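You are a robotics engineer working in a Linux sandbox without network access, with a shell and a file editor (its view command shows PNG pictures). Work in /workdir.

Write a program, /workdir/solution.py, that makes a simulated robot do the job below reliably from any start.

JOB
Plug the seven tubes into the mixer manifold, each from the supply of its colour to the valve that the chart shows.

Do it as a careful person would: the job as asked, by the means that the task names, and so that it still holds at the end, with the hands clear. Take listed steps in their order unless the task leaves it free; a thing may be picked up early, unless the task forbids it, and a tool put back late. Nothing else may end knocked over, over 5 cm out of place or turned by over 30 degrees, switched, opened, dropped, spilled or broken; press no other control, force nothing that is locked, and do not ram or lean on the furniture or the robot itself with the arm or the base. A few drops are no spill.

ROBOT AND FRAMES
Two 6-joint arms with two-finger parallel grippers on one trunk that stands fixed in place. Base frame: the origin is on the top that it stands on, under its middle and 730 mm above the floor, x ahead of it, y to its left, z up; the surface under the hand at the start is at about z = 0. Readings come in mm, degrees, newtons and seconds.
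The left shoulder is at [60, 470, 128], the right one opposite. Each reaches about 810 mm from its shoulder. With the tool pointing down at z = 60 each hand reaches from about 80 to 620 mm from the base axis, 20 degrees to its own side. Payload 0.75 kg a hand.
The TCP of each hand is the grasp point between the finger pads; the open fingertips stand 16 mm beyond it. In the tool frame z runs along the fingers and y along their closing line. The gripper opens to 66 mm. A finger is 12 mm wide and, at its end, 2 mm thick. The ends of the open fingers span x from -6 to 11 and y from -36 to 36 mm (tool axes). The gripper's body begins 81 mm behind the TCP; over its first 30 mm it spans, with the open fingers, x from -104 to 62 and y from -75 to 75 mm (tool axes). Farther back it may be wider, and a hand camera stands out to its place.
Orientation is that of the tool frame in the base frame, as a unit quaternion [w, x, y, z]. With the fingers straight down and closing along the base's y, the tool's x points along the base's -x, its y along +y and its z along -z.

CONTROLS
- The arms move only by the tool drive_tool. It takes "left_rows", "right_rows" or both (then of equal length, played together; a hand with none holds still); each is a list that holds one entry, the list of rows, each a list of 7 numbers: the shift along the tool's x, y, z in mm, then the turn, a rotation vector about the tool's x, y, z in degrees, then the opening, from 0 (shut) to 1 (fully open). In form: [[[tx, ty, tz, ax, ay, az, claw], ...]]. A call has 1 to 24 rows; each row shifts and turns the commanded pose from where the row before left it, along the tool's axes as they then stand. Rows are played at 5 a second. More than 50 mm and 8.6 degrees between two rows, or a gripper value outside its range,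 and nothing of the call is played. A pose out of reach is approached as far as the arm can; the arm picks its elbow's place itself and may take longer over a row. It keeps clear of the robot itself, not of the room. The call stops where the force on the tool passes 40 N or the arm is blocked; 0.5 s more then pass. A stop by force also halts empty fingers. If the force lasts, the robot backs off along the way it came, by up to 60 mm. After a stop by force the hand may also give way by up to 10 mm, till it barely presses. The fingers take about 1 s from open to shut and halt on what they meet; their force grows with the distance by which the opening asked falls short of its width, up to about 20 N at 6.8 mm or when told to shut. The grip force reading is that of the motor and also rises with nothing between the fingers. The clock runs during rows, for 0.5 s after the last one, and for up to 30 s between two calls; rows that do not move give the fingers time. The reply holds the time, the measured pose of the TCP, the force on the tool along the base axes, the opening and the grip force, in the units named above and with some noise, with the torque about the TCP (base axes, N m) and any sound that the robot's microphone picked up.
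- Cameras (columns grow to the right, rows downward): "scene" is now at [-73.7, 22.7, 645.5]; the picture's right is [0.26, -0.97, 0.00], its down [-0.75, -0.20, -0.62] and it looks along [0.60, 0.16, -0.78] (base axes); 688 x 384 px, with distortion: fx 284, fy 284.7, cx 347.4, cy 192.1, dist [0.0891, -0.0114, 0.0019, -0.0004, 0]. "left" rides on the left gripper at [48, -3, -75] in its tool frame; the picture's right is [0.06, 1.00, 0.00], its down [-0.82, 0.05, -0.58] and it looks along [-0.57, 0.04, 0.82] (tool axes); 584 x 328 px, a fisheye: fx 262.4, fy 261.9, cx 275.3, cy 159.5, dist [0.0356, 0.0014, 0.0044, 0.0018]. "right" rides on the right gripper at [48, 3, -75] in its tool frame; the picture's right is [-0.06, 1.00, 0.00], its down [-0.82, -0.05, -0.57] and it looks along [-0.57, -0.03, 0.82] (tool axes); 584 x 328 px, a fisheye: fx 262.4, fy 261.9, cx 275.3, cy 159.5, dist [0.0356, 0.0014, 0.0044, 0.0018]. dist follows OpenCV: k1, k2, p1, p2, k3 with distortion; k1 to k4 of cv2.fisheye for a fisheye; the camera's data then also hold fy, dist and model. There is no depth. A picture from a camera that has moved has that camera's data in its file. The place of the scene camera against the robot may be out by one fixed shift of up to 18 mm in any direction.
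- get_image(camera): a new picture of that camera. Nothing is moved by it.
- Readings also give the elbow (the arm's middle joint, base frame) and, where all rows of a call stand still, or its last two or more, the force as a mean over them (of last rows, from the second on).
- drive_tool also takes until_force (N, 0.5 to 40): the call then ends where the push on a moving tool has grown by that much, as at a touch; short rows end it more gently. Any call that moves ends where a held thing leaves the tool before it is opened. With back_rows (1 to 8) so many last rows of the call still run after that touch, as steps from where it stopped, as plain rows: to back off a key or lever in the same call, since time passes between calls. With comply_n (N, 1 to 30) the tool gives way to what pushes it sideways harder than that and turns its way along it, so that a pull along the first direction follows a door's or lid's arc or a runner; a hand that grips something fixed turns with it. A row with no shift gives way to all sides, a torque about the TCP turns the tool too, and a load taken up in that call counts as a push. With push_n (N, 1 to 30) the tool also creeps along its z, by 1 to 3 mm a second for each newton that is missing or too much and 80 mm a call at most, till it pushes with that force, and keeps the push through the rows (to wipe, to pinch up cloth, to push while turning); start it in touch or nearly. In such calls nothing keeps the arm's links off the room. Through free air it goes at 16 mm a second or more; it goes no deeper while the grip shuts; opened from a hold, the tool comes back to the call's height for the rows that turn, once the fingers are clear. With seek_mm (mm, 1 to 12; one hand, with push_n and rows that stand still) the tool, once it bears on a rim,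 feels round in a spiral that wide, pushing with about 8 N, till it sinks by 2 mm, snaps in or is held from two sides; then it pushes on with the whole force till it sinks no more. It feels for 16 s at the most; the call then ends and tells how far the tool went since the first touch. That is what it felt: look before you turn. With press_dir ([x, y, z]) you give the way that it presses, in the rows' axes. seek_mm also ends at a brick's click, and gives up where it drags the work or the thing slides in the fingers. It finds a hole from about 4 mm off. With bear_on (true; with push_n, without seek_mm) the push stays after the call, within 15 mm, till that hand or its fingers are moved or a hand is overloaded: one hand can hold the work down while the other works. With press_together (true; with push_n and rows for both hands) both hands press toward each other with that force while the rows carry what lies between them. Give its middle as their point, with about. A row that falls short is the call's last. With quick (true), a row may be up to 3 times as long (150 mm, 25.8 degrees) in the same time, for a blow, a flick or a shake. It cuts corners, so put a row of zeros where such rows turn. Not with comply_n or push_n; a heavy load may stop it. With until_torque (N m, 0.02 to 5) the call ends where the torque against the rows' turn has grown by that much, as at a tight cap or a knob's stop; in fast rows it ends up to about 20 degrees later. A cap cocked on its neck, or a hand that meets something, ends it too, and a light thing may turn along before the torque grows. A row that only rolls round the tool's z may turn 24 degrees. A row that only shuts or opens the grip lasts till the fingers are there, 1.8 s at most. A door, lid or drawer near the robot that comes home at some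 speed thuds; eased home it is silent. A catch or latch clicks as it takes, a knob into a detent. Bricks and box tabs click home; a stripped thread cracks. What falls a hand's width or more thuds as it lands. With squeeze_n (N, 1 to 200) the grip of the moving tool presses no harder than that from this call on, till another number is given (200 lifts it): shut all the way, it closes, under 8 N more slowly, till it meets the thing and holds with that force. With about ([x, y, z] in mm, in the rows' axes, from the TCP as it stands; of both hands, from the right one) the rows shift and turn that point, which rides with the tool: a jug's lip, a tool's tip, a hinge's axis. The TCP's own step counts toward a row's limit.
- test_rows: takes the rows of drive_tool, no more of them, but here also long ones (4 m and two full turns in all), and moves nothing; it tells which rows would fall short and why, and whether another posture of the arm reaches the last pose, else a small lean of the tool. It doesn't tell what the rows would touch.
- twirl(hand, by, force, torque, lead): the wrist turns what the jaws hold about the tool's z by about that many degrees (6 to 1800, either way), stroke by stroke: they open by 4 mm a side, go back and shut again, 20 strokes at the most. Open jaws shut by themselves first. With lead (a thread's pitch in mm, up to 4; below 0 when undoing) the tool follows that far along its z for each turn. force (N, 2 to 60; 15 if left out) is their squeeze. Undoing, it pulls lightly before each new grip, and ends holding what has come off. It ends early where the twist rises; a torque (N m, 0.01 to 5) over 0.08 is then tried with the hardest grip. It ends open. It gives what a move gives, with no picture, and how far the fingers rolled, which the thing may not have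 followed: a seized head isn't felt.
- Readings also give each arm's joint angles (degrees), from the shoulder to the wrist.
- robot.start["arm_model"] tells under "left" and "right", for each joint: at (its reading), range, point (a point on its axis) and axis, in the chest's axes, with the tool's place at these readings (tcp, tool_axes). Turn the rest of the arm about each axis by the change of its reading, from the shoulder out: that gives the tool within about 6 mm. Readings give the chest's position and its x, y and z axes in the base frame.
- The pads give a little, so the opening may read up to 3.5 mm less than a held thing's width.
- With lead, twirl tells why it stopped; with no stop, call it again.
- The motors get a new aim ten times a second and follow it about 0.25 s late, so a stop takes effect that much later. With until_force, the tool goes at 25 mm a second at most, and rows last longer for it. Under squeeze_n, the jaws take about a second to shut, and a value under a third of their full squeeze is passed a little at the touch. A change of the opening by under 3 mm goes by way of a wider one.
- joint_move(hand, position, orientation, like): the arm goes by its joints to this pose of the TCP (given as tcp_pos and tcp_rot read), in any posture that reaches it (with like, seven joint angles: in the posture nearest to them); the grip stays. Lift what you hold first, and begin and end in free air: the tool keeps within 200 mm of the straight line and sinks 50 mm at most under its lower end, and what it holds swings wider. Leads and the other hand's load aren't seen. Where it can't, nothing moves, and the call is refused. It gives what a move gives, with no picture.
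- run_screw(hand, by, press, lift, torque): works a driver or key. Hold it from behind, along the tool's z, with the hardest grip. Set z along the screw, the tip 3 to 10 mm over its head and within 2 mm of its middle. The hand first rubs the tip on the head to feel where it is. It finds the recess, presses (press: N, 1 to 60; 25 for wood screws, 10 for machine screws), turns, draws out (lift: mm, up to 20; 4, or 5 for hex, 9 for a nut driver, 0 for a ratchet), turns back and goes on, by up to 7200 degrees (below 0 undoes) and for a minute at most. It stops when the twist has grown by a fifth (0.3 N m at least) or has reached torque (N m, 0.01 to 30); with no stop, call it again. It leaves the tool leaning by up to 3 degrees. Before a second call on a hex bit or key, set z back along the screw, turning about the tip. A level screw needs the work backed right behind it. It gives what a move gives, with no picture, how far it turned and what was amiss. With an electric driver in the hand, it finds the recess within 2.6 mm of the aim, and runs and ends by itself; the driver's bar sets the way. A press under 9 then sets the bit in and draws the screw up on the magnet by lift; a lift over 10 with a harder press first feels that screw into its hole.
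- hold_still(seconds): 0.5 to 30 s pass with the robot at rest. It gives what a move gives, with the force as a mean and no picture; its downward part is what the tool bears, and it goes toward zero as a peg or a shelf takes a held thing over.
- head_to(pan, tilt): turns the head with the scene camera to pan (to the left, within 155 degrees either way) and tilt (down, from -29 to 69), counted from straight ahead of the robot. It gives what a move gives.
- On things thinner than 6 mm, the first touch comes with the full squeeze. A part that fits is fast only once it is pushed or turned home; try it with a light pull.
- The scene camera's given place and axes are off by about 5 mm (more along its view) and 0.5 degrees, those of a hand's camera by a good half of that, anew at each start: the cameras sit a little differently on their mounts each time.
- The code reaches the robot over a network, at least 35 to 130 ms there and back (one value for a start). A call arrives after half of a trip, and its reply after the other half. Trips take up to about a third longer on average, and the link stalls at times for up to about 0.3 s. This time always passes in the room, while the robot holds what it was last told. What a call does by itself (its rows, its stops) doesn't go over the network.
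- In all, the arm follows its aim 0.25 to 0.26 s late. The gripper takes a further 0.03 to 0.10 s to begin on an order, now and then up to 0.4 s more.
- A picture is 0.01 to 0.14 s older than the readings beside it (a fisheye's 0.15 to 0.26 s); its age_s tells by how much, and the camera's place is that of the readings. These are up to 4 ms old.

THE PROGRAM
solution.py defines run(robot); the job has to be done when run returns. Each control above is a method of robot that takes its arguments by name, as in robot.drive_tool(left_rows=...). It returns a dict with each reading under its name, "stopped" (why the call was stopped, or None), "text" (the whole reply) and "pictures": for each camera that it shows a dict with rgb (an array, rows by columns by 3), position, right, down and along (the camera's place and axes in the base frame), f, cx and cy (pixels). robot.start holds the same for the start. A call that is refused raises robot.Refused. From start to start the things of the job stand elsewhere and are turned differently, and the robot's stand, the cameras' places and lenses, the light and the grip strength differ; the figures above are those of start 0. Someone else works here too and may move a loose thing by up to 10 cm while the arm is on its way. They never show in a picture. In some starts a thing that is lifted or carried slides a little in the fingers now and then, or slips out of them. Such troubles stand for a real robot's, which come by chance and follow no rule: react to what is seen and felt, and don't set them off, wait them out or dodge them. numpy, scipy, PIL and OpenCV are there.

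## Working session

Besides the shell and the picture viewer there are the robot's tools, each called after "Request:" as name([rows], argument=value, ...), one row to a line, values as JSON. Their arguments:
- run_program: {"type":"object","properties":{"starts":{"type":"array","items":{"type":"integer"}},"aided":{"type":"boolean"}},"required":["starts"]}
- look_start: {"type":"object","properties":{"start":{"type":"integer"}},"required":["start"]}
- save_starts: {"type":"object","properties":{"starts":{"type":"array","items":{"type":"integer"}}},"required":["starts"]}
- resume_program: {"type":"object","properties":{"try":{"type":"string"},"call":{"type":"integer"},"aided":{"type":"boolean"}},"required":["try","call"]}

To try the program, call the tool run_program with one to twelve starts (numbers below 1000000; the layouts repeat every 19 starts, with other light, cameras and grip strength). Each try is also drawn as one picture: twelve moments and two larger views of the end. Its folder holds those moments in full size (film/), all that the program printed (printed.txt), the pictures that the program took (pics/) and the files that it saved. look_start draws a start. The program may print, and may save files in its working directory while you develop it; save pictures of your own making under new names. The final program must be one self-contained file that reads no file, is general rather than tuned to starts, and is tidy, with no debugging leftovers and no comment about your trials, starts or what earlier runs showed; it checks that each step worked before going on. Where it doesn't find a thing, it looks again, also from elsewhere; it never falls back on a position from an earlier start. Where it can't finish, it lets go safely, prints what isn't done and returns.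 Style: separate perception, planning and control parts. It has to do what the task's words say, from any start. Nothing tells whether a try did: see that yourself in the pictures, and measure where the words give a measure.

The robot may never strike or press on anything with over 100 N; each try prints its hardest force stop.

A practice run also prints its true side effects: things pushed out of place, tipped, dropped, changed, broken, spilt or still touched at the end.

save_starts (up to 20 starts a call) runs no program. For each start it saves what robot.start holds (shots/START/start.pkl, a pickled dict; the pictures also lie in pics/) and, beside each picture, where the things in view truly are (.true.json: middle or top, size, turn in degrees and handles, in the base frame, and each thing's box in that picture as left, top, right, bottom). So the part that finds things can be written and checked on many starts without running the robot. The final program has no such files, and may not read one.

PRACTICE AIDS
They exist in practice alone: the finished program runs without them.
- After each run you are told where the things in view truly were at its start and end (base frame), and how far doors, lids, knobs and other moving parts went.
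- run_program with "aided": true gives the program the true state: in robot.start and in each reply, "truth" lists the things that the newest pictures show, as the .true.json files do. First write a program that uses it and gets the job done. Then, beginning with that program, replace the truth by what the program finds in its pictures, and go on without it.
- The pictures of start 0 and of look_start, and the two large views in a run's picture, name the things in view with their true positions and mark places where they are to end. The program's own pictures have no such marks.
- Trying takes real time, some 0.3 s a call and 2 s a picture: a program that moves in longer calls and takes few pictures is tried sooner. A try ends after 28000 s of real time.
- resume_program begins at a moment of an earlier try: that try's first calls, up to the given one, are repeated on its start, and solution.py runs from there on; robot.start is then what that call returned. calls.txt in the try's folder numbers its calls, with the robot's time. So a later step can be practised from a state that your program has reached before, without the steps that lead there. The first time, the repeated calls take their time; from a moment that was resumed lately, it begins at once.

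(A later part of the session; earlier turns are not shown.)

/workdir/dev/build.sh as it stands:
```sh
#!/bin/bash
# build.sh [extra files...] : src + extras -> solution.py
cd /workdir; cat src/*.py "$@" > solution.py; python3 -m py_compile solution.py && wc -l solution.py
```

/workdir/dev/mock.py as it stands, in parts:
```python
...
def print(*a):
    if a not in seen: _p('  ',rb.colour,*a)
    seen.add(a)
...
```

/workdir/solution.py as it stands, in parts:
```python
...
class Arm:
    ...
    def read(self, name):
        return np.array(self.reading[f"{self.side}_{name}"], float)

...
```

```bash
cd /workdir && cat src/00_head.py | sed -n 1,112p; cat src/10_camera.py src/11_manifold.py src/12_chart.py src/13_tubes.py src/31_calibration.py | cut -c1-125
```

```text
"""Plugs seven tubes into the mixer manifold as its chart shows.

Both arms are first measured against the manifold with their cameras. Tubes that lie on the
manifold are put aside, and those under it are freed. Each tube is then laid out on the free table
in front of the manifold. The left hand takes one plug at a slant, so that its camera looks along
the plug, and presses it into the supply till it clicks; the other plug then hangs toward the
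robot, where it is taken in the same way and pressed into the valve. A last look checks that no
socket is open. Lengths are in mm and angles in degrees.
"""
import contextlib
import copy
import re
from dataclasses import dataclass
from functools import cached_property, partial
from itertools import product, starmap

import cv2
import numpy as np
from scipy import ndimage
from scipy.optimize import least_squares, linear_sum_assignment
from scipy.spatial import cKDTree
from scipy.spatial.transform import Rotation

# ======================================================================================
# Geometry
# ======================================================================================

X, Y, Z = np.eye(3)


class Setback(Exception):
    """A step did not work; the job goes on from what is then seen."""


def unit(v):
    v = np.asarray(v, float)
    return v / np.maximum(np.linalg.norm(v, axis=-1, keepdims=True), 1e-9)


def turn(axis, degrees):
    return cv2.Rodrigues(unit(axis) * np.radians(degrees))[0]


def turn_by(vector):
    return Rotation.from_rotvec(vector, degrees=True).as_matrix()


def turn_vector(rotation):
    return Rotation.from_matrix(rotation).as_rotvec(degrees=True)


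def heading(degrees):
    a = np.radians(degrees)
    return np.stack([np.cos(a), np.sin(a), np.zeros_like(a)], -1)


def bearing(v):
    return np.degrees(np.arctan2(v[..., 1], v[..., 0]))


def wrap(degrees):
    return (degrees + 180.0) % 360.0 - 180.0


def angle_between(a, b):
    return np.degrees(np.arccos(np.clip(np.sum(unit(a) * unit(b), -1), -1, 1)))


def turn_onto(a, b):
    """The smallest rotation that takes direction a to direction b."""
    return turn(np.cross(a, b), angle_between(a, b))


def ramp(value, zero, one):
    return np.clip((value - zero) / (one - zero), 0, 1)


def length(v):
    return np.linalg.norm(v, axis=-1)


def level(v, z=0.0):
    return np.asarray(v, float) * [1, 1, 0] + z * Z


@dataclass
class Pose:
    """A frame: its origin and its axes as columns. Calling it places points that are given in it."""
    p: np.ndarray
    R: np.ndarray

    def __call__(self, points):
        return np.asarray(points, float) @ self.R.T + self.p

    def __mul__(self, other):
        return Pose(self(other.p), self.R @ other.R)

    def inverse(self):
        return Pose(-self.R.T @ self.p, self.R.T)

    def local(self, points):
        return (np.asarray(points, float) - self.p) @ self.R

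    def shifted(self, by):
        return Pose(self.p + by, self.R)

    def swung(self, pivot, degrees):
        return Pose(pivot, turn(Z, degrees)) * self.shifted(-pivot)

    def backed(self, distance):
        return self.shifted(-distance * self.R[:, 2])



# ======================================================================================
# Perception
# ======================================================================================

def sample(image, uv):
    """Bilinear image values at pixel positions of any shape."""
    flat = uv.reshape(-1, 2).astype(np.float32)
    count = len(flat)
    grid = np.resize(flat, (count // 1024 + 1, 1024, 2))
    values = cv2.remap(image, grid, None, cv2.INTER_LINEAR)
    return values.reshape((-1,) + image.shape[2:])[:count].reshape(uv.shape[:-1] + image.shape[2:])


def blur(image, sigma):
    return cv2.GaussianBlur(image.astype(np.float32), (0, 0), sigma)


class View:
    """A picture with the model of its camera."""

    def __init__(self, picture):
        self.rgb = np.asarray(picture["rgb"], np.uint8)
        u, _, vt = np.linalg.svd(np.array([picture[k] for k in ("right", "down", "along")], float).T)
        self.pose = Pose(np.array(picture["position"], float), u @ vt)
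        self.focal = np.array([picture["f"], picture.get("fy", picture["f"])], float)
        self.centre = np.array([picture["cx"], picture["cy"]], float)
        self.dist = np.resize(np.append(picture.get("dist", []), np.zeros(5)), 5)
        self.fisheye = picture.get("model") == "fisheye"
        self.clear = np.pad(np.ones(np.array(self.rgb.shape[:2]) - 4, np.float32), 2)

    def project(self, points):
        x, y, z = np.moveaxis(self.pose.local(points), -1, 0)
        d = self.dist
        if self.fisheye:
            r = np.hypot(x, y) + 1e-9
            t = np.arctan2(r, z)
            t2 = t * t
            k = t * (1 + t2 * (d[0] + t2 * (d[1] + t2 * (d[2] + t2 * d[3])))) / r
            a, b = x * k, y * k
        else:
            z = np.maximum(z, 0.5 * np.hypot(x, y))
            x, y = x / z, y / z
            r2 = x * x + y * y
            k = 1 + r2 * (d[0] + r2 * (d[1] + r2 * d[4]))
            a = x * k + 2 * d[2] * x * y + d[3] * (r2 + 2 * x * x)
            b = y * k + d[2] * (r2 + 2 * y * y) + 2 * d[3] * x * y
        return np.stack([a, b], -1) * self.focal + self.centre

    def hide_fingers(self, tool, width):
        """Marks the fingers and the rim of the lens as showing nothing of the bench."""
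        corners = np.array(FINGER_OUTLINE + FINGER_OUTLINE[:1]) + width / 2 * Y
        outline = np.concatenate([np.linspace(a, b, 8) for a, b in zip(corners, corners[1:])])
        for side in (1, -1):
            polygon = [np.round(self.project(tool(outline * [1, side, 1]))).astype(np.int32)]
            cv2.fillPoly(self.clear, polygon, 0)
            cv2.polylines(self.clear, polygon, True, 0, 7)
        rows, columns = np.indices(self.clear.shape)
        self.clear[np.hypot(columns - self.centre[0], rows - self.centre[1]) > 1.15 * self.focal[0]] = 0

    def riding(self, mount):
        """The same picture with the tool frame as its frame and nothing hidden."""
        view = copy.copy(self)
        view.balanced, view.tints = self.balanced, self.tints
        view.pose, view.clear = mount, np.ones_like(self.clear)
        return view

    def sees(self, points):
        return sample(self.clear, self.project(points)) > 0.99

    def at(self, image, points):
        return sample(image, self.project(points))

    @cached_property
    def balanced(self):
        """The picture without its colour cast, scaled so that the table nearby is about 1."""
        rgb = blur(self.rgb, 0.6)
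        pixels = rgb[(self.clear > 0) & (rgb.min(-1) > 40) & (rgb.max(-1) < 250)]
        rgb /= np.median(pixels / pixels.mean(-1, keepdims=True), axis=0)
        value = rgb.max(-1)
        typical = np.percentile(value[self.clear > 0], 75)
        table = (np.ptp(rgb, axis=-1) < 0.12 * value) & (value > 0.55 * typical) & (self.clear > 0)
        light = (blur(value * table, 14) + 0.02 * typical) / (blur(table, 14) + 0.02)
        return (rgb / light[..., None]).astype(np.float32)

    @cached_property
    def tints(self):
        """For each colour, a picture of how much each pixel looks like it (0 to 1)."""
        hue, saturation, value = cv2.split(cv2.cvtColor(self.balanced, cv2.COLOR_RGB2HSV))
        chroma = saturation * value
        spans = {"red": (-15, 9), "orange": (14, 32), "yellow": (40, 60), "green": (100, 160), "blue": (200, 235)}
        tints = {name: ramp(np.abs(wrap(hue - (a + b) / 2)), (b - a) / 2 + 6, (b - a) / 2)
                 * ramp(saturation, 0.06, 0.45) * ramp(chroma, 0.04, 0.1) for name, (a, b) in spans.items()}
        tints["blue"] *= ramp(chroma, 0.13, 0.25)

        # Brown has the hue of orange and brass that of yellow; both are duller.
        vivid = ramp(value + 0.7 * chroma, 1.0, 1.2)
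        if self.fisheye:
            vivid = np.maximum(vivid, ramp(saturation, 0.63, 0.72) * ramp(chroma, 0.2, 0.35))
        orange, yellow = (cv2.dilate(blur(vivid * (tints[name] > 0.3), 0.6), np.ones((5, 5)))
                          for name in ("orange", "yellow"))
        tints["brown"] = np.minimum(tints["orange"] * (1.2 if self.fisheye else 3), 1) * (1 - orange)
        tints["orange"] *= orange
        tints["yellow"] *= 0.2 + 0.8 * yellow

        around = cv2.morphologyEx(blur(value, 1), cv2.MORPH_OPEN, np.ones((41, 41) if self.fisheye else (9, 9)))
        tints["white"] = ramp(value - np.maximum(around, 0.95), 0.06, 0.25) * ramp(saturation, 0.2, 0.1)
        return tints


def level_grid(x_range, y_range, z, step):
    xs, ys = np.meshgrid(np.arange(*x_range, step), np.arange(*y_range, step), indexing="ij")
    return np.stack([xs, ys, np.full(xs.shape, z)], -1).astype(float)


# ---- The manifold ----

def find_manifold(view):
    """Searches the whole table for the two rows of rings; None if they are not in view."""
    step = 2.0
    grid = level_grid((60, 720), (-400, 640), MANIFOLD_HEIGHT, step)
    uv = view.project(grid)
    top = sample(blur(view.rgb, 0.6), uv)
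    radius = np.hypot(*np.mgrid[-10:11, -10:11]) * step
    ring = blur((radius > HOLE_RADIUS) & (radius < RING_RADIUS), 0.7)
    light = np.log(top.max(-1) + 15)
    match = np.pad(cv2.matchTemplate(light, ring, cv2.TM_CCOEFF_NORMED), 10)
    match = blur(cv2.dilate(np.clip(match, 0, 1) ** 3 * sample(view.clear, uv), np.ones((3, 3))), 0.8)
    best, pose = 2.5, None
    for yaw in np.arange(-90, 90, 1.5):
        R = turn(Z, yaw)
        offsets = np.round(SOCKETS.reshape(-1, 3) @ R.T / step).astype(int)
        votes = sum(np.roll(match, (-i, -j), (0, 1)) for i, j, _ in offsets)
        if votes.max() > best:
            best, pose = votes.max(), Pose(grid[np.unravel_index(votes.argmax(), votes.shape)], R)
    if pose is None:
        return None
    colourful = np.ptp(ring_colours(view, pose), axis=-1).mean(-1)
    if colourful[VALVE] > colourful[SUPPLY]:
        pose = Pose(pose.p, pose.R @ turn(Z, 180))
    return fit_manifold(view, pose, (), (15.0, 0.4))


def ring_colours(view, pose):
    return np.median(view.at(view.balanced, pose(SOCKETS[:, :, None] + 9.5 * heading(np.arange(0, 360, 20)))), axis=2)


def track_manifold(view, guess, supplies, taken, reach):
    """Finds the manifold in a hand's picture within reach of a guess; colours tell the rings apart."""
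    spokes = heading(np.arange(22.5, 360, 45))
    spots = SOCKETS[:, :, None] + np.multiply.outer([10.5, 17.5], spokes)[:, None, None]
    paints = np.array([[PAINTS[name] for name in supplies], [PAINTS["white"]] * 7])[:, :, None]
    shifts = level_grid((-reach, reach + 1), (-reach, reach + 1), 0, 3).reshape(-1, 3)
    wide = (-1, 0, 1) if reach > 15 else (0,)
    best, pose = 0.0, None
    for rise, yaw in product(wide, wide):
        turned = guess * Pose(10.0 * rise * Z, turn(Z, 4 * yaw))
        uv = view.project(turned(spots[:, None] + shifts[:, None, None, None]))
        ring, ground = sample(view.balanced, uv) + 0.05
        seen = sample(view.clear, uv).min(0)
        match = np.clip(np.log(ring.max(-1) / ground.max(-1)), -0.3, 0.5) * ramp(angle_between(ring, paints), 22, 8)
        scores = ((match - 0.15) * seen).sum((1, 2, 3))
        if scores.max() > best:
            best, pose = scores.max(), Pose(turned(shifts[scores.argmax()]), turned.R)
    for slack in ((20.0, 6.0),) * 2 if reach > 15 else ((3.0, 0.3),):
        pose = pose and fit_manifold(view, pose, taken, slack)
    return pose


def ring_outline(taken):
    """Points on the rings' borders, with the directions that lead from ring to dark."""
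    points, outward = [], []
    for socket in np.ndindex(2, 7):
        spokes = heading(np.arange(0, 360, 10))
        points.append(SOCKETS[socket] + RING_RADIUS * spokes)
        outward.append(spokes)
        if socket not in taken:
            points.append(SOCKETS[socket] + HOLE_RADIUS * spokes[::3])
            outward.append(-spokes[::3])
    return np.concatenate(points), np.concatenate(outward)


def fit_manifold(view, guess, taken, slack):
    """Fits the ring borders near a guess; slack is how far (mm, degrees) that is trusted."""
    points, outward = ring_outline(taken)
    rgb = blur(view.rgb, 0.6)
    light = rgb.max(-1) + 0.5 * np.maximum(rgb[..., 0] - rgb[..., 2], 0)

    def profile(pose, base, offsets):
        uv = view.project(pose(base[..., None, :] + offsets[:, None] * outward[:, None]))
        return uv, sample(light, uv), sample(view.clear, uv).min(-1) > 0.99

    shifts = level_grid((-3, 4), (-3, 4), 0, 1.5).reshape(-1, 3)
    _, values, seen = profile(guess, points + shifts[:, None], np.array([-2.0, 2.0]))
    contrast = np.clip(np.log((values[..., 0] + 10) / (values[..., 1] + 10)), -0.3, 0.5)
    x = np.append(shifts[(contrast * seen).sum(-1).argmax()], np.zeros(3))
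    pivot = points[seen.any(0)].mean(0) if seen.any() else np.zeros(3)

    def moved(x):
        R = turn_by(x[3:])
        return guess * Pose(x[:3] + pivot - R @ pivot, R)

    rows = np.arange(len(points))
    for span in (4.0, 3.0, 2.5, 2.5):
        uv, values, seen = profile(moved(x), points, np.linspace(-span, span, 21))
        fall = values[:, :-2] - values[:, 2:]
        k = fall[:, 1:-1].argmax(1) + 1
        a, b, c = fall[rows, k - 1], fall[rows, k], fall[rows, k + 1]
        part = np.clip(0.5 * (a - c) / np.minimum(a - 2 * b + c, -1e-3), -1, 1)
        edge = uv[rows, k + 1] + part[:, None] * (uv[rows, k + 2] - uv[rows, k]) / 2
        along = view.project(moved(x)(points + np.cross(Z, outward))) - uv[:, 10]
        normal = unit(along[:, ::-1] * [1, -1])
        good = seen & (values[:, :3].mean(1) > 1.25 * values[:, -3:].mean(1) + 8)
        if good.sum() < 25:
            return None

        def misfit(x):
            return ((view.project(moved(x)(points[good])) - edge[good]) * normal[good]).sum(1)

        def residuals(x):
            r, soft = misfit(x), span / 5
            return np.concatenate([np.sign(r) * soft * np.sqrt(np.log1p((r / soft) ** 2)),
                                   x[:3] / slack[0], x[3:] / slack[1]])

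        x = least_squares(residuals, x, max_nfev=25).x
    agree = np.sum(np.abs(misfit(x)) < 0.9)
    return moved(x) if agree >= max(25, 0.25 * seen.sum()) else None


def shifted_manifold(view, last):
    """Where the scene picture shows the dark top now, if that is clearly not where it last was."""
    rim = np.array([(x, y, 0) for x, y in product(np.linspace(-1, 1, 9), np.linspace(-1, 1, 13))
                    if 1 in (abs(x), abs(y))])
    inside, outside = (rim * np.append(MANIFOLD_HALF + margin, 0) for margin in (-7, 9))
    dark = ramp(view.balanced.min(-1), 0.7, 0.45)

    def scores(R, places):
        inner, outer = (view.at(dark, places[:, None] + points @ R.T) for points in (inside, outside))
        return (inner - 0.5 * outer).mean(1)

    best, pose = scores(last.R, last.p + level_grid((-6, 7), (-6, 7), 0, 3).reshape(-1, 3)).max() + 0.1, None
    places = last.p + level_grid((-120, 121), (-120, 121), 0, 4).reshape(-1, 3)
    for yaw in range(-30, 31, 3):
        found = scores(turn(Z, yaw) @ last.R, places)
        if found.max() > best:
            best, pose = found.max(), Pose(places[found.argmax()], turn(Z, yaw) @ last.R)
    return pose


def hole_contrasts(view, manifold):
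    """For each socket, how much darker its middle is than the ring all round it."""
    middles = SOCKETS[:, :, None] + level_grid((-3, 4), (-3, 4), 0, 1).reshape(-1, 3)
    circles = np.multiply.outer([1.5, 7], heading(np.arange(0, 360, 30)))
    spots = manifold(middles[..., None, :] + circles[:, None, None, None])
    hole, ring = view.at(view.balanced.max(-1), spots) + 0.02
    return ((1 - hole.mean(-1) / ring.min(-1)) * view.sees(spots[1]).all(-1)).max(-1)


# ---- The chart ----

def name_colours(samples):
    """Gives each of seven colour samples a different one of the seven names."""
    logs = [np.log(np.array(c) + 0.15) for c in (samples, list(PAINTS.values()))]
    seen, known = (c - c.mean(0) for c in logs)
    return [COLOURS[i] for i in linear_sum_assignment(length(seen[:, None] - known) ** 2)[1]]


def read_chart(view):
    """The chart's pose and the colours that end at valves 1 to 7; None if it is not in view."""
    paper = blur(view.balanced.min(-1), 1.0)
    beside = np.array([[0, 0, 0], [0, 25.5, 0], [0, -25.5, 0]])

    def best(feet, yaws):
        found = []
        for yaw in yaws:
            R = turn(Z, yaw) @ turn(Y, -CHART_SLOPE)
            values = view.at(paper, feet[:, None, None, None] + (DISCS[:, :, None] + beside) @ R.T)
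            blank = values[..., 1:].min(-1)
            scores = (np.clip(blank - values[..., 0], -0.1, 0.8) + 0.3 * ramp(blank, 0.6, 0.9)).sum((1, 2))
            found.append((scores.max(), yaw, Pose(feet[scores.argmax()], R)))
        return max(found, key=lambda entry: entry[0])

    _, yaw, pose = best(level_grid((250, 800), (-250, 550), 0, 8).reshape(-1, 3), range(-36, 37, 4))
    score, _, pose = best(pose.p + level_grid((-10, 11), (-10, 11), 0, 2).reshape(-1, 3), range(yaw - 4, yaw + 5))
    spots = pose(DISCS[VALVE])
    valves = name_colours(view.at(view.balanced, spots))
    legible = all(view.at(view.tints[colour], spot) > 0.3 for colour, spot in zip(valves, spots) if colour != "white")
    return (pose, valves) if legible and score > 10 else None


# ---- Loose tubes ----

@dataclass
class Tube:
    """Points every 2 mm from plug to plug, and how well each was seen."""
    colour: str
    points: np.ndarray
    seen: np.ndarray

    def direction(self, i):
        return unit(self.points[min(i + 7, len(self.points) - 1)] - self.points[max(i - 7, 0)])

    @property
    def frame(self):
        a, b = self.points[[0, -1]]
        return Pose(level(self.points.mean(0)), turn(Z, bearing(b - a)))


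def straightest_run(points, weights):
    """The frame of the tube-long strip that holds the most of these table points."""
    best, frame = 0.0, None
    for angle in range(-90, 90, 3):
        R = turn(Z, angle)
        local = (points @ R)[:, :2]
        corner = local.min(0) - 12
        cells = np.round((local - corner) / 4).astype(int)
        found = np.zeros(cells.max(0) + 4)
        np.maximum.at(found, tuple(cells.T), weights)
        found = ndimage.maximum_filter1d(found, 5, axis=1) + 0.2 * found
        runs = ndimage.uniform_filter1d(found, 65, axis=0, mode="constant")
        if runs.max() > best:
            middle = corner + 4 * np.array(np.unravel_index(runs.argmax(), runs.shape))
            best, frame = runs.max(), Pose(R @ np.append(middle, 0), R)
    return frame


def tube_tint(view, colour, manifold, chart):
    """The colour's picture without what is printed on the chart and the manifold."""
    def rectangle(pose, xs, ys):
        corners = [(xs[i], ys[j], 0) for i, j in ((0, 0), (0, 1), (1, 1), (1, 0), (0, 0))]
        return pose(np.concatenate([np.linspace(a, b, 12) for a, b in zip(corners, corners[1:])]))

    def paint_over(outline, value):
        cv2.fillPoly(tint, [np.clip(view.project(outline), -1e4, 1e4).astype(np.int32)], value)

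    margin = 4 if view.fisheye else 14
    outlines = [rectangle(chart, (8 - margin, CHART_LENGTH), np.add(CHART_SIDES, (-margin, margin)))]
    outlines += list(manifold(SOCKETS[SUPPLY, :, None] + (RING_RADIUS + margin / 2) * heading(np.arange(0, 360, 30))))
    tint = view.tints[colour].copy()
    for outline in outlines:
        paint_over(outline, 0)
    if colour == "white":
        # White is printed all over the manifold, so a white tube there is only a faint chance.
        paint_over(rectangle(manifold, *np.outer(MANIFOLD_HALF + margin, (-1, 1))), 0.09)
    return blur(tint, 1.5 if view.fisheye else 0.5)


def agreed_tint(views, tints, points):
    """The least tint that the views show at each point; a point that some cannot see counts less."""
    seen = np.array([view.sees(points) for view in views])
    values = np.array([view.at(tint, points) for view, tint in zip(views, tints)])
    return np.where(seen, values, 1).min(0) * np.sqrt(seen.mean(0))


def trace_tube(views, colour, frame, manifold, chart, top=52):
    """Follows a tube near the x axis of frame; two views or more also give its height, up to top."""
    heights = np.arange(3, top, 2.0) if len(views) > 1 else [5.0]
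    cells = frame(np.stack(np.meshgrid(np.arange(-200, 201, 2.0), np.arange(-45, 46, 1.0), heights,
                                       indexing="ij"), -1))
    evidence = partial(agreed_tint, views, [tube_tint(view, colour, manifold, chart) for view in views])

    # The best smooth path through the cells, by dynamic programming.
    gains = evidence(cells) - 0.002 * cells[..., 2]
    bend = -np.hypot(*np.meshgrid([0.1, 0, 0.1], [0.06, 0, 0.06]))
    for i in range(1, len(gains)):
        gains[i] += ndimage.grey_dilation(gains[i - 1], structure=bend, mode="nearest")
    places = np.stack(np.indices(gains.shape[1:]), -1)
    path, cost = [], 0
    for gain, slab in zip(gains[::-1], cells[::-1]):
        place = np.unravel_index((gain - cost).argmax(), gain.shape)
        path.append(slab[place])
        jump = np.abs(places - place)
        cost = length(jump * [0.06, 0.1]) + 1e3 * (jump.max(-1) > 1)
    path = ndimage.gaussian_filter1d(np.array(path[::-1]), 3, axis=0, mode="nearest")
    along = np.append(0, np.cumsum(length(np.diff(path, axis=0))))
    path = np.column_stack([np.interp(np.arange(0, along[-1], 2.0), along, c) for c in path.T])

    # The tube is the stretch of that path that has a plug's width at both ends.
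    seen = evidence(path)
    broad = np.minimum(*(evidence(path + side * frame.R[:, 1]) for side in (-4.5, 4.5)))
    count = int(PLUG_SPACING / 2)
    total = np.append(0, np.cumsum(np.minimum(seen, 0.5)))
    plugs = ndimage.uniform_filter1d(broad, 11)
    first = max(range(6, len(path) - count - 7),
                key=lambda i: total[i + count + 6] - total[i - 5] + 8 * (plugs[i] + plugs[i + count]))
    part = slice(first, first + count + 1)
    return Tube(colour, path[part], seen[part]) if np.mean(seen[part] > 0.2) > 0.2 else None


def find_tube(view, colour, manifold, chart, whereabouts):
    """Searches the table for the tube of this colour, first near these points; None if it is not seen."""
    grid = level_grid((-20, BACK_WALL), (-420, 630), 5.0, 2.0).reshape(-1, 3)
    tint = view.at(tube_tint(view, colour, manifold, chart) * view.clear, grid)
    marked = tint > 0.15
    if marked.sum() < 30:
        return None
    nearness = 0.15 + ramp(cKDTree(whereabouts).query(grid[marked])[0], 450, 250)
    return trace_tube([view], colour, straightest_run(grid[marked], nearness * tint[marked]), manifold, chart)


def colour_break(view, tube, other):
    """How far the picture departs from a tube's own colour where the other tube crosses it."""
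    uv, seen = view.project(tube.points), view.sees(tube.points)
    gaps = length(uv[:, None] - view.project(other.points)).min(1)
    crossing = gaps.argmin()
    if gaps[crossing] > 3 or not seen[crossing]:
        return 0.0
    shades = sample(view.balanced, uv)
    nearby = np.argsort(np.abs(np.arange(len(uv)) - crossing) + 1e3 * ((gaps < 8) | ~seen))[:10]
    return length(shades[crossing] - np.median(shades[nearby], axis=0))


def still_there(view, tube, spot):
    """Whether a close picture shows the tube near spot where it was traced."""
    distances = length(level(tube.points - spot))
    close = distances < min(35, 8 + distances[[0, -1]].min())
    points = tube.points[close & view.sees(tube.points) & (tube.seen > 0.1)]
    tint = cv2.dilate(view.tints[tube.colour], np.ones((11, 11)))
    return np.sum(view.at(tint, points) > 0.25) > 0.5 * len(points)


def calibrate(model, mount, sightings, manifold, known):
    """Joint offsets, camera mount and manifold pose that agree best with the sightings.

    A sighting is the joint readings and the camera's pose against the manifold. With known,
    the manifold's pose is trusted.
    """
    trust = np.array([1.0 if known else 0.2, 0.4, 0.4, 3, 3, 3] + [2.5] * 3 + [0.25] * 3
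                     + ([3, 3, 1, 0.4, 0.4, 0.5] if known else [20, 20, 1, 0.5, 0.5, 3]))

    def unpack(x):
        return (x[:6], Pose(x[6:9], turn_by(x[9:12])) * mount,
                Pose(manifold.p + x[12:15], turn_by(x[15:]) @ manifold.R))

    def misfits(x):
        offsets, camera, board = unpack(x)
        errors = [(board * seen * camera.inverse()).inverse() * model.pose(q + offsets) for q, seen in sightings]
        return np.array([np.append(e.p, 3 * turn_vector(e.R)) for e in errors])

    x = least_squares(lambda x: np.append(misfits(x) / 0.3, x / trust), np.zeros(18), loss="soft_l1", f_scale=2).x
    return (*unpack(x), length(misfits(x)))


def waist_offsets(shoulders, manifolds):
    """An arm cannot see how far its waist is off; these two turns make the arms agree on the manifold."""
    left, right = (np.cross(Z, manifold.p - shoulder)[:2] for shoulder, manifold in zip(shoulders, manifolds))
    return np.degrees(np.linalg.solve(np.column_stack([left, -right]), (manifolds[1].p - manifolds[0].p)[:2]))
```

```bash
cd /workdir && cp keep/src_066/*.py src/ && bash dev/build.sh && awk 'length>120' solution.py; grep -nE "open\(|pickle|imwrite|truth|DBG|say\(|start [0-9]|trial" solution.py; python3 - <<'E'
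import ast,re
s=open('solution.py').read(); t=ast.parse(s)
names=set()
for n in ast.walk(t):
    if isinstance(n,(ast.FunctionDef,ast.ClassDef)): names.add(n.name)
    if isinstance(n,(ast.Import,ast.ImportFrom)): names|={a.asname or a.name for a in n.names}
    if isinstance(n,ast.Name) and isinstance(n.ctx,ast.Store): names.add(n.id)
print('used once:',[n for n in names if len(re.findall(r'\b'+n+r'\b',s))<2])
print([399000+19*1013*k+l for k,l in enumerate((0,2,5,8,14,9,6,17,11,13,7,1))])
print([646000+19*1013*k+l for k,l in enumerate((3,4,10,12,15,16,18,8,14,2,5,0))])
E
cp solution.py keep/solution_067.py
```

```text
1961 solution.py
used once: ['run', '__mul__', '__call__']
[399000, 418249, 437499, 456749, 476002, 495244, 514488, 533746, 552987, 572236, 591477, 610718]
[646003, 665251, 684504, 703753, 723003, 742251, 761500, 780737, 799990, 819225, 838475, 857717]
```

Request:
run_program(starts=[399000,418249,437499,456749,476002,495244,514488,533746,552987,572236,591477,610718], aided=false)

```text
start 399000: the program ran to its end; ended at 1052 s after 679 calls; force stops 0; side effects: none; picture: runs/067_start399000/film.png
truly, at the start (base frame, mm): brown tube middle [448.0, 405.0, 5.0]; brown plug middle [327.0, 399.0, 7.0], turned 94.0 degrees; brown plug middle [570.0, 409.0, 7.0], turned 91.0 degrees; white tube middle [261.0, -110.0, 5.0]; white plug middle [140.0, -128.0, 7.0], turned 98.0 degrees; white plug middle [382.0, -93.0, 7.0], turned 98.0 degrees; yellow tube middle [481.0, 481.0, 5.0]; yellow plug middle [359.0, 475.0, 7.0], turned 93.0 degrees; yellow plug middle [603.0, 487.0, 7.0], turned 93.0 degrees; green tube middle [349.0, -2.0, 5.0]; green plug middle [227.0, 1.0, 7.0], turned 89.0 degrees; green plug middle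 [471.0, -5.0, 7.0], turned 89.0 degrees; orange tube middle [366.0, 370.0, 5.0]; orange plug middle [244.0, 368.0, 7.0], turned 91.0 degrees; orange plug middle [488.0, 373.0, 7.0], turned 91.0 degrees; blue tube middle [369.0, -52.0, 5.0]
truly, at the end (base frame, mm): brown tube middle [401.0, 251.0, 105.0]; brown plug middle [366.0, 212.0, 40.0], turned -148.0 degrees; brown plug middle [436.0, 289.0, 40.0], turned -45.0 degrees; white tube middle [397.0, 268.0, 105.0]; white plug middle [437.0, 251.0, 40.0], turned -179.0 degrees; white plug middle [363.0, 287.0, 40.0], turned 3.0 degrees; yellow tube middle [405.0, 194.0, 106.0]; yellow plug middle [367.0, 173.0, 40.0], turned -155.0 degrees; yellow plug middle [438.0, 213.0, 40.0], turned -43.0 degrees; green tube middle [405.0, 212.0, 103.0]; green plug middle [439.0, 175.0, 40.0], turned -174.0 degrees; green plug middle [365.0, 249.0, 41.0], turned -89.0 degrees; orange tube middle [406.0, 100.0, 105.0]; orange plug middle [371.0, 60.0, 40.0], turned -132.0 degrees; orange plug middle [440.0, 137.0, 40.0], turned -43.0 degrees; blue tube middle [401.0, 117.0, 106.0]
All seven tubes are plugged in as the chart shows.

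start 418249: the program ran to its end; ended at 1109 s after 724 calls; force stops 0; side effects: none; picture: runs/067_start418249/film.png
truly, at the start (base frame, mm): brown tube middle [285.0, 392.0, 24.0]; brown plug middle [223.0, 496.0, 8.0], turned -149.0 degrees; brown plug middle [345.0, 287.0, 42.0], turned -151.0 degrees; white tube middle [340.0, -124.0, 5.0]; white plug middle [221.0, -99.0, 7.0], turned 78.0 degrees; white plug middle [460.0, -149.0, 7.0], turned 78.0 degrees; yellow tube middle [305.0, 405.0, 11.0]; yellow plug middle [199.0, 345.0, 8.0], turned -61.0 degrees; yellow plug middle [410.0, 467.0, 7.0], turned -59.0 degrees; green tube middle [389.0, 1.0, 5.0]; green plug middle [267.0, 5.0, 7.0], turned 88.0 degrees; green plug middle [510.0, -3.0, 7.0], turned 88.0 degrees; orange tube middle [367.0, 387.0, 6.0]; orange plug middle [245.0, 392.0, 8.0], turned -4.0 degrees; orange plug middle [489.0, 375.0, 8.0], turned 174.0 degrees; blue tube middle [288.0, -24.0, 5.0]
truly, at the end (base frame, mm): brown tube middle [384.0, 269.0, 105.0]; brown plug middle [415.0, 308.0, 40.0], turned 137.0 degrees; brown plug middle [350.0, 227.0, 40.0], turned 1.0 degrees; white tube middle [378.0, 285.0, 105.0]; white plug middle [418.0, 270.0, 40.0], turned 180.0 degrees; white plug middle [343.0, 302.0, 40.0], turned -45.0 degrees; yellow tube middle [389.0, 212.0, 106.0]; yellow plug middle [352.0, 189.0, 40.0], turned -178.0 degrees; yellow plug middle [421.0, 232.0, 40.0], turned -44.0 degrees; green tube middle [389.0, 231.0, 103.0]; green plug middle [424.0, 194.0, 40.0], turned 178.0 degrees; green plug middle [346.0, 264.0, 40.0], turned -3.0 degrees; orange tube middle [395.0, 118.0, 105.0]; orange plug middle [361.0, 76.0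, 40.0], turned -176.0 degrees; orange plug middle [427.0, 156.0, 40.0], turned 3.0 degrees; blue tube middle [389.0, 133.0, 105.0]
All seven tubes are plugged in as the chart shows.

start 437499: the program ran to its end; ended at 1052 s after 646 calls; force stops 0; side effects: none; picture: runs/067_start437499/film.png
truly, at the start (base frame, mm): brown tube middle [194.0, 357.0, 6.0]; brown plug middle [82.0, 309.0, 7.0], turned 115.0 degrees; brown plug middle [310.0, 397.0, 7.0], turned 109.0 degrees; white tube middle [284.0, -105.0, 5.0]; white plug middle [162.0, -110.0, 7.0], turned 92.0 degrees; white plug middle [406.0, -101.0, 7.0], turned 92.0 degrees; yellow tube middle [322.0, 554.0, 5.0]; yellow plug middle [201.0, 569.0, 7.0], turned 83.0 degrees; yellow plug middle [443.0, 539.0, 7.0], turned 83.0 degrees; green tube middle [238.0, 20.0, 5.0]; green plug middle [116.0, 35.0, 7.0], turned 83.0 degrees; green plug middle [359.0, 6.0, 7.0], turned 83.0 degrees; orange tube middle [206.0, 354.0, 9.0]; orange plug middle [84.0, 346.0, 8.0], turned 95.0 degrees; orange plug middle [328.0, 357.0, 8.0], turned 90.0 degrees; blue tube middle [281.0, -41.0, 5.0]
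truly, at the end (base frame, mm): brown tube middle [274.0, 254.0, 105.0]; brown plug middle [235.0, 220.0, 41.0], turned 137.0 degrees; brown plug middle [313.0, 288.0, 40.0], turned 2.0 degrees; white tube middle [273.0, 271.0, 105.0]; white plug middle [310.0, 251.0, 40.0], turned 179.0 degrees; white plug middle [241.0, 295.0, 40.0], turned 8.0 degrees; yellow tube middle [269.0, 199.0, 106.0]; yellow plug middle [231.0, 182.0, 40.0], turned -132.0 degrees; yellow plug middle [307.0, 213.0, 40.0], turned -42.0 degrees; green tube middle [272.0, 213.0, 103.0]; green plug middle [303.0, 175.0, 40.0], turned 0.0 degrees; green plug middle [238.0, 257.0, 40.0], turned -171.0 degrees; orange tube middle [262.0, 106.0, 105.0]; orange plug middle [221.0, 69.0, 41.0], turned 175.0 degrees; orange plug middle [300.0, 137.0, 40.0], turned 2.0 degrees; blue tube middle [258.0, 126.0, 106.0]
All seven tubes are plugged in as the chart shows.

start 456749: the program ran to its end; ended at 1273 s after 803 calls; force stops 0; side effects: none; picture: runs/067_start456749/film.png
truly, at the start (base frame, mm): brown tube middle [220.0, 338.0, 6.0]; brown plug middle [109.0, 288.0, 7.0], turned 114.0 degrees; brown plug middle [331.0, 388.0, 8.0], turned 115.0 degrees; white tube middle [267.0, -118.0, 6.0]; white plug middle [160.0, -176.0, 7.0], turned 118.0 degrees; white plug middle [374.0, -58.0, 8.0], turned 120.0 degrees; yellow tube middle [409.0, 530.0, 5.0]; yellow plug middle [287.0, 522.0, 7.0], turned 94.0 degrees; yellow plug middle [531.0, 538.0, 7.0], turned 94.0 degrees; green tube middle [329.0, 115.0, 6.0]; green plug middle [207.0, 115.0, 21.0], turned 89.0 degrees; green plug middle [453.0, 115.0, 18.0], turned 94.0 degrees; orange tube middle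 [315.0, 374.0, 5.0]; orange plug middle [193.0, 379.0, 7.0], turned 88.0 degrees; orange plug middle [437.0, 369.0, 7.0], turned 88.0 degrees; blue tube middle [331.0, -79.0, 5.0]
truly, at the end (base frame, mm): brown tube middle [336.0, 271.0, 105.0]; brown plug middle [298.0, 234.0, 40.0], turned -168.0 degrees; brown plug middle [372.0, 307.0, 40.0], turned -44.0 degrees; white tube middle [332.0, 289.0, 105.0]; white plug middle [371.0, 270.0, 40.0], turned -178.0 degrees; white plug middle [299.0, 310.0, 41.0], turned 9.0 degrees; yellow tube middle [333.0, 215.0, 106.0]; yellow plug middle [296.0, 196.0, 40.0], turned -124.0 degrees; yellow plug middle [370.0, 232.0, 40.0], turned -44.0 degrees; green tube middle [337.0, 233.0, 103.0]; green plug middle [368.0, 194.0, 41.0], turned 132.0 degrees; green plug middle [299.0, 272.0, 40.0], turned 72.0 degrees; orange tube middle [331.0, 120.0, 105.0]; orange plug middle [293.0, 83.0, 40.0], turned -136.0 degrees; orange plug middle [367.0, 155.0, 40.0], turned -42.0 degrees; blue tube middle [327.0, 137.0, 105.0]
All seven tubes are plugged in as the chart shows.

start 476002: the program ran to its end; ended at 2067 s after 1312 calls; force stops 0; side effects: none; picture: runs/067_start476002/film.png
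truly, at the start (base frame, mm): brown tube middle [288.0, 309.0, 30.0]; brown plug middle [224.0, 210.0, 11.0], turned 138.0 degrees; brown plug middle [355.0, 407.0, 11.0], turned 152.0 degrees; white tube middle [405.0, -131.0, 5.0]; white plug middle [284.0, -126.0, 7.0], turned 87.0 degrees; white plug middle [527.0, -137.0, 7.0], turned 87.0 degrees; yellow tube middle [307.0, 474.0, 5.0]; yellow plug middle [192.0, 433.0, 7.0], turned 110.0 degrees; yellow plug middle [422.0, 516.0, 7.0], turned 110.0 degrees; green tube middle [375.0, 18.0, 24.0]; green plug middle [266.0, 69.0, 43.0], turned 67.0 degrees; green plug middle [486.0, -30.0, 9.0], turned 69.0 degrees; orange tube middle [382.0, 397.0, 5.0]; orange plug middle [261.0, 406.0, 8.0], turned 84.0 degrees; orange plug middle [504.0, 390.0, 7.0], turned 88.0 degrees; blue tube middle [362.0, 10.0, 4.0]
truly, at the end (base frame, mm): brown tube middle [352.0, 284.0, 102.0]; brown plug middle [311.0, 247.0, 41.0], turned 46.0 degrees; brown plug middle [387.0, 320.0, 40.0], turned 17.0 degrees; white tube middle [357.0, 301.0, 98.0]; white plug middle [385.0, 281.0, 41.0], turned 178.0 degrees; white plug middle [314.0, 323.0, 41.0], turned -25.0 degrees; yellow tube middle [349.0, 228.0, 106.0]; yellow plug middle [309.0, 209.0, 40.0], turned 173.0 degrees; yellow plug middle [383.0, 243.0, 40.0], turned -42.0 degrees; green tube middle [358.0, 253.0, 87.0]; green plug middle [381.0, 206.0, 40.0], turned -141.0 degrees; green plug middle [312.0, 285.0, 40.0], turned -12.0 degrees; orange tube middle [342.0, 133.0, 105.0]; orange plug middle [304.0, 96.0, 40.0], turned -134.0 degrees; orange plug middle [379.0, 167.0, 41.0], turned -41.0 degrees; blue tube middle [339.0, 149.0, 105.0]
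Setback: the fingers missed the brown tube.
Setback: the left arm fell short: out of reach.
Setback: the left arm fell short: out of reach.
Setback: the brown plug did not click in.
Setback: the brown plug did not click in.
Setback: the brown plug did not click in.
Setback: the brown plug did not click in.
Setback: the brown plug did not click in.
All seven tubes are plugged in as the chart shows.

start 495244: the program ran to its end; ended at 1030 s after 656 calls; force stops 0; side effects: none; picture: runs/067_start495244/film.png
truly, at the start (base frame, mm): brown tube middle [268.0, 371.0, 5.0]; brown plug middle [147.0, 356.0, 7.0], turned 97.0 degrees; brown plug middle [389.0, 387.0, 7.0], turned 97.0 degrees; white tube middle [457.0, -84.0, 5.0]; white plug middle [335.0, -87.0, 7.0], turned 92.0 degrees; white plug middle [579.0, -81.0, 7.0], turned 91.0 degrees; yellow tube middle [333.0, 509.0, 5.0]; yellow plug middle [211.0, 512.0, 7.0], turned 89.0 degrees; yellow plug middle [455.0, 507.0, 7.0], turned 89.0 degrees; green tube middle [372.0, 9.0, 5.0]; green plug middle [250.0, 3.0, 7.0], turned 93.0 degrees; green plug middle [493.0, 15.0, 7.0], turned 93.0 degrees; orange tube middle [352.0, 402.0, 5.0]; orange plug middle [231.0, 421.0, 7.0], turned 81.0 degrees; orange plug middle [473.0, 384.0, 7.0], turned 81.0 degrees; blue tube middle [266.0, -49.0, 5.0]
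truly, at the end (base frame, mm): brown tube middle [354.0, 263.0, 105.0]; brown plug middle [309.0, 235.0, 40.0], turned -178.0 degrees; brown plug middle [398.0, 289.0, 40.0], turned -43.0 degrees; white tube middle [355.0, 280.0, 105.0]; white plug middle [389.0, 253.0, 41.0], turned 178.0 degrees; white plug middle [329.0, 309.0, 40.0], turned -6.0 degrees; yellow tube middle [341.0, 208.0, 106.0]; yellow plug middle [299.0, 199.0, 41.0], turned -107.0 degrees; yellow plug middle [379.0, 216.0, 40.0], turned -45.0 degrees; green tube middle [347.0, 224.0, 103.0]; green plug middle [369.0, 180.0, 40.0], turned -136.0 degrees; green plug middle [319.0, 272.0, 40.0], turned -45.0 degrees; orange tube middle [315.0, 116.0, 105.0]; orange plug middle [269.0, 89.0, 40.0], turned 108.0 degrees; orange plug middle [358.0, 142.0, 40.0], turned 46.0 degrees; blue tube middle [315.0, 134.0, 105.0]
All seven tubes are plugged in as the chart shows.

start 514488: the program ran to its end; ended at 1044 s after 673 calls; force stops 0; side effects: none; picture: runs/067_start514488/film.png
truly, at the start (base frame, mm): brown tube middle [385.0, 415.0, 5.0]; brown plug middle [263.0, 415.0, 7.0], turned 90.0 degrees; brown plug middle [507.0, 415.0, 7.0], turned 90.0 degrees; white tube middle [422.0, -111.0, 5.0]; white plug middle [301.0, -96.0, 7.0], turned 83.0 degrees; white plug middle [543.0, -127.0, 7.0], turned 83.0 degrees; yellow tube middle [307.0, 477.0, 5.0]; yellow plug middle [191.0, 438.0, 7.0], turned 108.0 degrees; yellow plug middle [423.0, 514.0, 7.0], turned 108.0 degrees; green tube middle [358.0, -5.0, 5.0]; green plug middle [236.0, -7.0, 7.0], turned 91.0 degrees; green plug middle [480.0, -3.0, 7.0], turned 91.0 degrees; orange tube middle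 [388.0, 354.0, 5.0]; orange plug middle [266.0, 348.0, 7.0], turned 92.0 degrees; orange plug middle [510.0, 359.0, 7.0], turned 92.0 degrees; blue tube middle [463.0, -74.0, 5.0]
truly, at the end (base frame, mm): brown tube middle [436.0, 262.0, 105.0]; brown plug middle [395.0, 226.0, 41.0], turned -179.0 degrees; brown plug middle [473.0, 295.0, 40.0], turned -18.0 degrees; white tube middle [432.0, 279.0, 105.0]; white plug middle [470.0, 258.0, 41.0], turned -156.0 degrees; white plug middle [401.0, 302.0, 40.0], turned -27.0 degrees; yellow tube middle [431.0, 206.0, 106.0]; yellow plug middle [391.0, 188.0, 40.0], turned 171.0 degrees; yellow plug middle [467.0, 220.0, 40.0], turned -31.0 degrees; green tube middle [434.0, 223.0, 103.0]; green plug middle [464.0, 182.0, 40.0], turned -166.0 degrees; green plug middle [398.0, 264.0, 40.0], turned -11.0 degrees; orange tube middle [422.0, 110.0, 105.0]; orange plug middle [382.0, 75.0, 40.0], turned -106.0 degrees; orange plug middle [460.0, 144.0, 40.0], turned -73.0 degrees; blue tube middle [418.0, 128.0, 105.0]
All seven tubes are plugged in as the chart shows.

start 533746: the program ran to its end; ended at 1129 s after 711 calls; force stops 0; side effects: none; picture: runs/067_start533746/film.png
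truly, at the start (base frame, mm): brown tube middle [525.0, 453.0, 7.0]; brown plug middle [407.0, 484.0, 8.0], turned 74.0 degrees; brown plug middle [644.0, 426.0, 7.0], turned 78.0 degrees; white tube middle [335.0, -122.0, 5.0]; white plug middle [218.0, -158.0, 7.0], turned 107.0 degrees; white plug middle [451.0, -86.0, 7.0], turned 107.0 degrees; yellow tube middle [299.0, 489.0, 5.0]; yellow plug middle [179.0, 468.0, 7.0], turned 100.0 degrees; yellow plug middle [420.0, 510.0, 7.0], turned 99.0 degrees; green tube middle [313.0, -11.0, 5.0]; green plug middle [191.0, -15.0, 7.0], turned 92.0 degrees; green plug middle [435.0, -7.0, 7.0], turned 92.0 degrees; orange tube middle [550.0, 445.0, 12.0]; orange plug middle [464.0, 358.0, 8.0], turned -135.0 degrees; orange plug middle [642.0, 523.0, 8.0], turned 40.0 degrees; blue tube middle [467.0, -63.0, 5.0]
truly, at the end (base frame, mm): brown tube middle [423.0, 263.0, 105.0]; brown plug middle [382.0, 229.0, 40.0], turned -109.0 degrees; brown plug middle [464.0, 294.0, 41.0], turned -34.0 degrees; white tube middle [422.0, 280.0, 105.0]; white plug middle [459.0, 257.0, 40.0], turned -171.0 degrees; white plug middle [392.0, 304.0, 40.0], turned -5.0 degrees; yellow tube middle [417.0, 207.0, 106.0]; yellow plug middle [377.0, 191.0, 41.0], turned -152.0 degrees; yellow plug middle [454.0, 219.0, 40.0], turned -35.0 degrees; green tube middle [421.0, 224.0, 104.0]; green plug middle [449.0, 182.0, 40.0], turned -178.0 degrees; green plug middle [387.0, 267.0, 41.0], turned -2.0 degrees; orange tube middle [403.0, 113.0, 105.0]; orange plug middle [362.0, 79.0, 40.0], turned 170.0 degrees; orange plug middle [443.0, 143.0, 40.0], turned 7.0 degrees; blue tube middle [402.0, 129.0, 105.0]
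All seven tubes are plugged in as the chart shows.

start 552987: the program ran to its end; ended at 1042 s after 657 calls; force stops 0; side effects: none; picture: runs/067_start552987/film.png
truly, at the start (base frame, mm): brown tube middle [319.0, 376.0, 5.0]; brown plug middle [221.0, 303.0, 7.0], turned 127.0 degrees; brown plug middle [418.0, 446.0, 7.0], turned 124.0 degrees; white tube middle [451.0, -126.0, 5.0]; white plug middle [334.0, -92.0, 7.0], turned 74.0 degrees; white plug middle [568.0, -160.0, 7.0], turned 74.0 degrees; yellow tube middle [469.0, 476.0, 5.0]; yellow plug middle [347.0, 475.0, 7.0], turned 90.0 degrees; yellow plug middle [591.0, 476.0, 7.0], turned 90.0 degrees; green tube middle [307.0, 13.0, 5.0]; green plug middle [185.0, 16.0, 7.0], turned 89.0 degrees; green plug middle [429.0, 10.0, 7.0], turned 89.0 degrees; orange tube middle [353.0, 419.0, 9.0]; orange plug middle [264.0, 502.0, 7.0], turned -134.0 degrees; orange plug middle [449.0, 345.0, 7.0], turned -126.0 degrees; blue tube middle [297.0, -42.0, 5.0]
truly, at the end (base frame, mm): brown tube middle [371.0, 271.0, 105.0]; brown plug middle [334.0, 232.0, 41.0], turned -176.0 degrees; brown plug middle [405.0, 309.0, 41.0], turned -43.0 degrees; white tube middle [366.0, 288.0, 105.0]; white plug middle [406.0, 271.0, 41.0], turned -179.0 degrees; white plug middle [332.0, 308.0, 40.0], turned -17.0 degrees; yellow tube middle [371.0, 215.0, 106.0]; yellow plug middle [335.0, 194.0, 41.0], turned -132.0 degrees; yellow plug middle [406.0, 233.0, 40.0], turned -44.0 degrees; green tube middle [373.0, 233.0, 103.0]; green plug middle [407.0, 195.0, 40.0], turned 135.0 degrees; green plug middle [333.0, 270.0, 41.0], turned 45.0 degrees; orange tube middle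 [374.0, 118.0, 105.0]; orange plug middle [338.0, 80.0, 40.0], turned -88.0 degrees; orange plug middle [407.0, 157.0, 40.0], turned -88.0 degrees; blue tube middle [369.0, 137.0, 105.0]
All seven tubes are plugged in as the chart shows.

start 572236: the program ran to its end; ended at 1072 s after 688 calls; force stops 0; side effects: none; picture: runs/067_start572236/film.png
truly, at the start (base frame, mm): brown tube middle [363.0, 417.0, 5.0]; brown plug middle [241.0, 416.0, 7.0], turned 90.0 degrees; brown plug middle [485.0, 418.0, 7.0], turned 90.0 degrees; white tube middle [324.0, -92.0, 5.0]; white plug middle [202.0, -94.0, 7.0], turned 91.0 degrees; white plug middle [446.0, -90.0, 7.0], turned 91.0 degrees; yellow tube middle [306.0, 489.0, 5.0]; yellow plug middle [187.0, 460.0, 7.0], turned 104.0 degrees; yellow plug middle [424.0, 518.0, 7.0], turned 104.0 degrees; green tube middle [476.0, -20.0, 8.0]; green plug middle [355.0, -27.0, 8.0], turned 92.0 degrees; green plug middle [598.0, -14.0, 7.0], turned 93.0 degrees; orange tube middle [337.0, 346.0, 5.0]; orange plug middle [217.0, 323.0, 7.0], turned 101.0 degrees; orange plug middle [456.0, 370.0, 7.0], turned 101.0 degrees; blue tube middle [326.0, 11.0, 5.0]
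truly, at the end (base frame, mm): brown tube middle [363.0, 270.0, 105.0]; brown plug middle [330.0, 228.0, 40.0], turned -143.0 degrees; brown plug middle [394.0, 310.0, 40.0], turned -44.0 degrees; white tube middle [357.0, 287.0, 105.0]; white plug middle [398.0, 273.0, 41.0], turned 179.0 degrees; white plug middle [322.0, 304.0, 40.0], turned -34.0 degrees; yellow tube middle [370.0, 214.0, 106.0]; yellow plug middle [334.0, 190.0, 40.0], turned -171.0 degrees; yellow plug middle [402.0, 235.0, 40.0], turned -43.0 degrees; green tube middle [369.0, 232.0, 103.0]; green plug middle [406.0, 198.0, 41.0], turned 178.0 degrees; green plug middle [326.0, 266.0, 40.0], turned 22.0 degrees; orange tube middle [380.0, 115.0, 105.0]; orange plug middle [346.0, 77.0, 40.0], turned 47.0 degrees; orange plug middle [410.0, 159.0, 40.0], turned 138.0 degrees; blue tube middle [373.0, 134.0, 105.0]
All seven tubes are plugged in as the chart shows.

start 591477: the program ran to its end; ended at 1066 s after 681 calls; force stops 0; side effects: none; picture: runs/067_start591477/film.png
truly, at the start (base frame, mm): brown tube middle [308.0, 441.0, 11.0]; brown plug middle [200.0, 497.0, 11.0], turned 25.0 degrees; brown plug middle [419.0, 391.0, 9.0], turned 50.0 degrees; white tube middle [358.0, -98.0, 5.0]; white plug middle [236.0, -103.0, 7.0], turned 93.0 degrees; white plug middle [480.0, -92.0, 7.0], turned 93.0 degrees; yellow tube middle [313.0, 441.0, 6.0]; yellow plug middle [205.0, 384.0, 7.0], turned 119.0 degrees; yellow plug middle [420.0, 498.0, 7.0], turned 117.0 degrees; green tube middle [303.0, 39.0, 5.0]; green plug middle [193.0, 92.0, 7.0], turned 61.0 degrees; green plug middle [418.0, -2.0, 7.0], turned 74.0 degrees; orange tube middle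 [450.0, 389.0, 5.0]; orange plug middle [330.0, 367.0, 7.0], turned 99.0 degrees; orange plug middle [569.0, 414.0, 7.0], turned 102.0 degrees; blue tube middle [460.0, -73.0, 5.0]
truly, at the end (base frame, mm): brown tube middle [376.0, 266.0, 104.0]; brown plug middle [338.0, 228.0, 40.0], turned 136.0 degrees; brown plug middle [411.0, 301.0, 40.0], turned -44.0 degrees; white tube middle [371.0, 283.0, 105.0]; white plug middle [411.0, 264.0, 40.0], turned -180.0 degrees; white plug middle [339.0, 303.0, 40.0], turned -14.0 degrees; yellow tube middle [375.0, 209.0, 106.0]; yellow plug middle [336.0, 189.0, 41.0], turned -177.0 degrees; yellow plug middle [410.0, 226.0, 40.0], turned -43.0 degrees; green tube middle [378.0, 227.0, 103.0]; green plug middle [409.0, 188.0, 41.0], turned 178.0 degrees; green plug middle [338.0, 265.0, 41.0], turned -1.0 degrees; orange tube middle [372.0, 114.0, 105.0]; orange plug middle [334.0, 76.0, 40.0], turned -133.0 degrees; orange plug middle [407.0, 149.0, 40.0], turned -43.0 degrees; blue tube middle [366.0, 130.0, 106.0]
All seven tubes are plugged in as the chart shows.

start 610718: the program ran to its end; ended at 1069 s after 687 calls; force stops 0; side effects: none; picture: runs/067_start610718/film.png
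truly, at the start (base frame, mm): brown tube middle [455.0, 437.0, 5.0]; brown plug middle [335.0, 417.0, 7.0], turned 98.0 degrees; brown plug middle [575.0, 462.0, 7.0], turned 102.0 degrees; white tube middle [505.0, -88.0, 5.0]; white plug middle [386.0, -116.0, 7.0], turned 101.0 degrees; white plug middle [621.0, -52.0, 7.0], turned 109.0 degrees; yellow tube middle [294.0, 508.0, 6.0]; yellow plug middle [214.0, 416.0, 7.0], turned 140.0 degrees; yellow plug middle [381.0, 593.0, 7.0], turned 133.0 degrees; green tube middle [324.0, -5.0, 5.0]; green plug middle [209.0, -44.0, 7.0], turned 111.0 degrees; green plug middle [442.0, 27.0, 7.0], turned 103.0 degrees; orange tube middle [304.0, 340.0, 5.0]; orange plug middle [189.0, 302.0, 7.0], turned 108.0 degrees; orange plug middle [420.0, 379.0, 7.0], turned 108.0 degrees; blue tube middle [409.0, -25.0, 5.0]
truly, at the end (base frame, mm): brown tube middle [339.0, 260.0, 105.0]; brown plug middle [305.0, 219.0, 41.0], turned -162.0 degrees; brown plug middle [372.0, 299.0, 40.0], turned -44.0 degrees; white tube middle [334.0, 276.0, 105.0]; white plug middle [374.0, 261.0, 40.0], turned -179.0 degrees; white plug middle [300.0, 295.0, 40.0], turned 19.0 degrees; yellow tube middle [343.0, 203.0, 107.0]; yellow plug middle [306.0, 181.0, 41.0], turned 136.0 degrees; yellow plug middle [377.0, 223.0, 40.0], turned 3.0 degrees; green tube middle [343.0, 221.0, 104.0]; green plug middle [379.0, 185.0, 41.0], turned -135.0 degrees; green plug middle [302.0, 257.0, 40.0], turned -45.0 degrees; orange tube middle [349.0, 107.0, 106.0]; orange plug middle [314.0, 68.0, 41.0], turned 93.0 degrees; orange plug middle [381.0, 147.0, 40.0], turned 91.0 degrees; blue tube middle [343.0, 125.0, 105.0]
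All seven tubes are plugged in as the chart shows.
```

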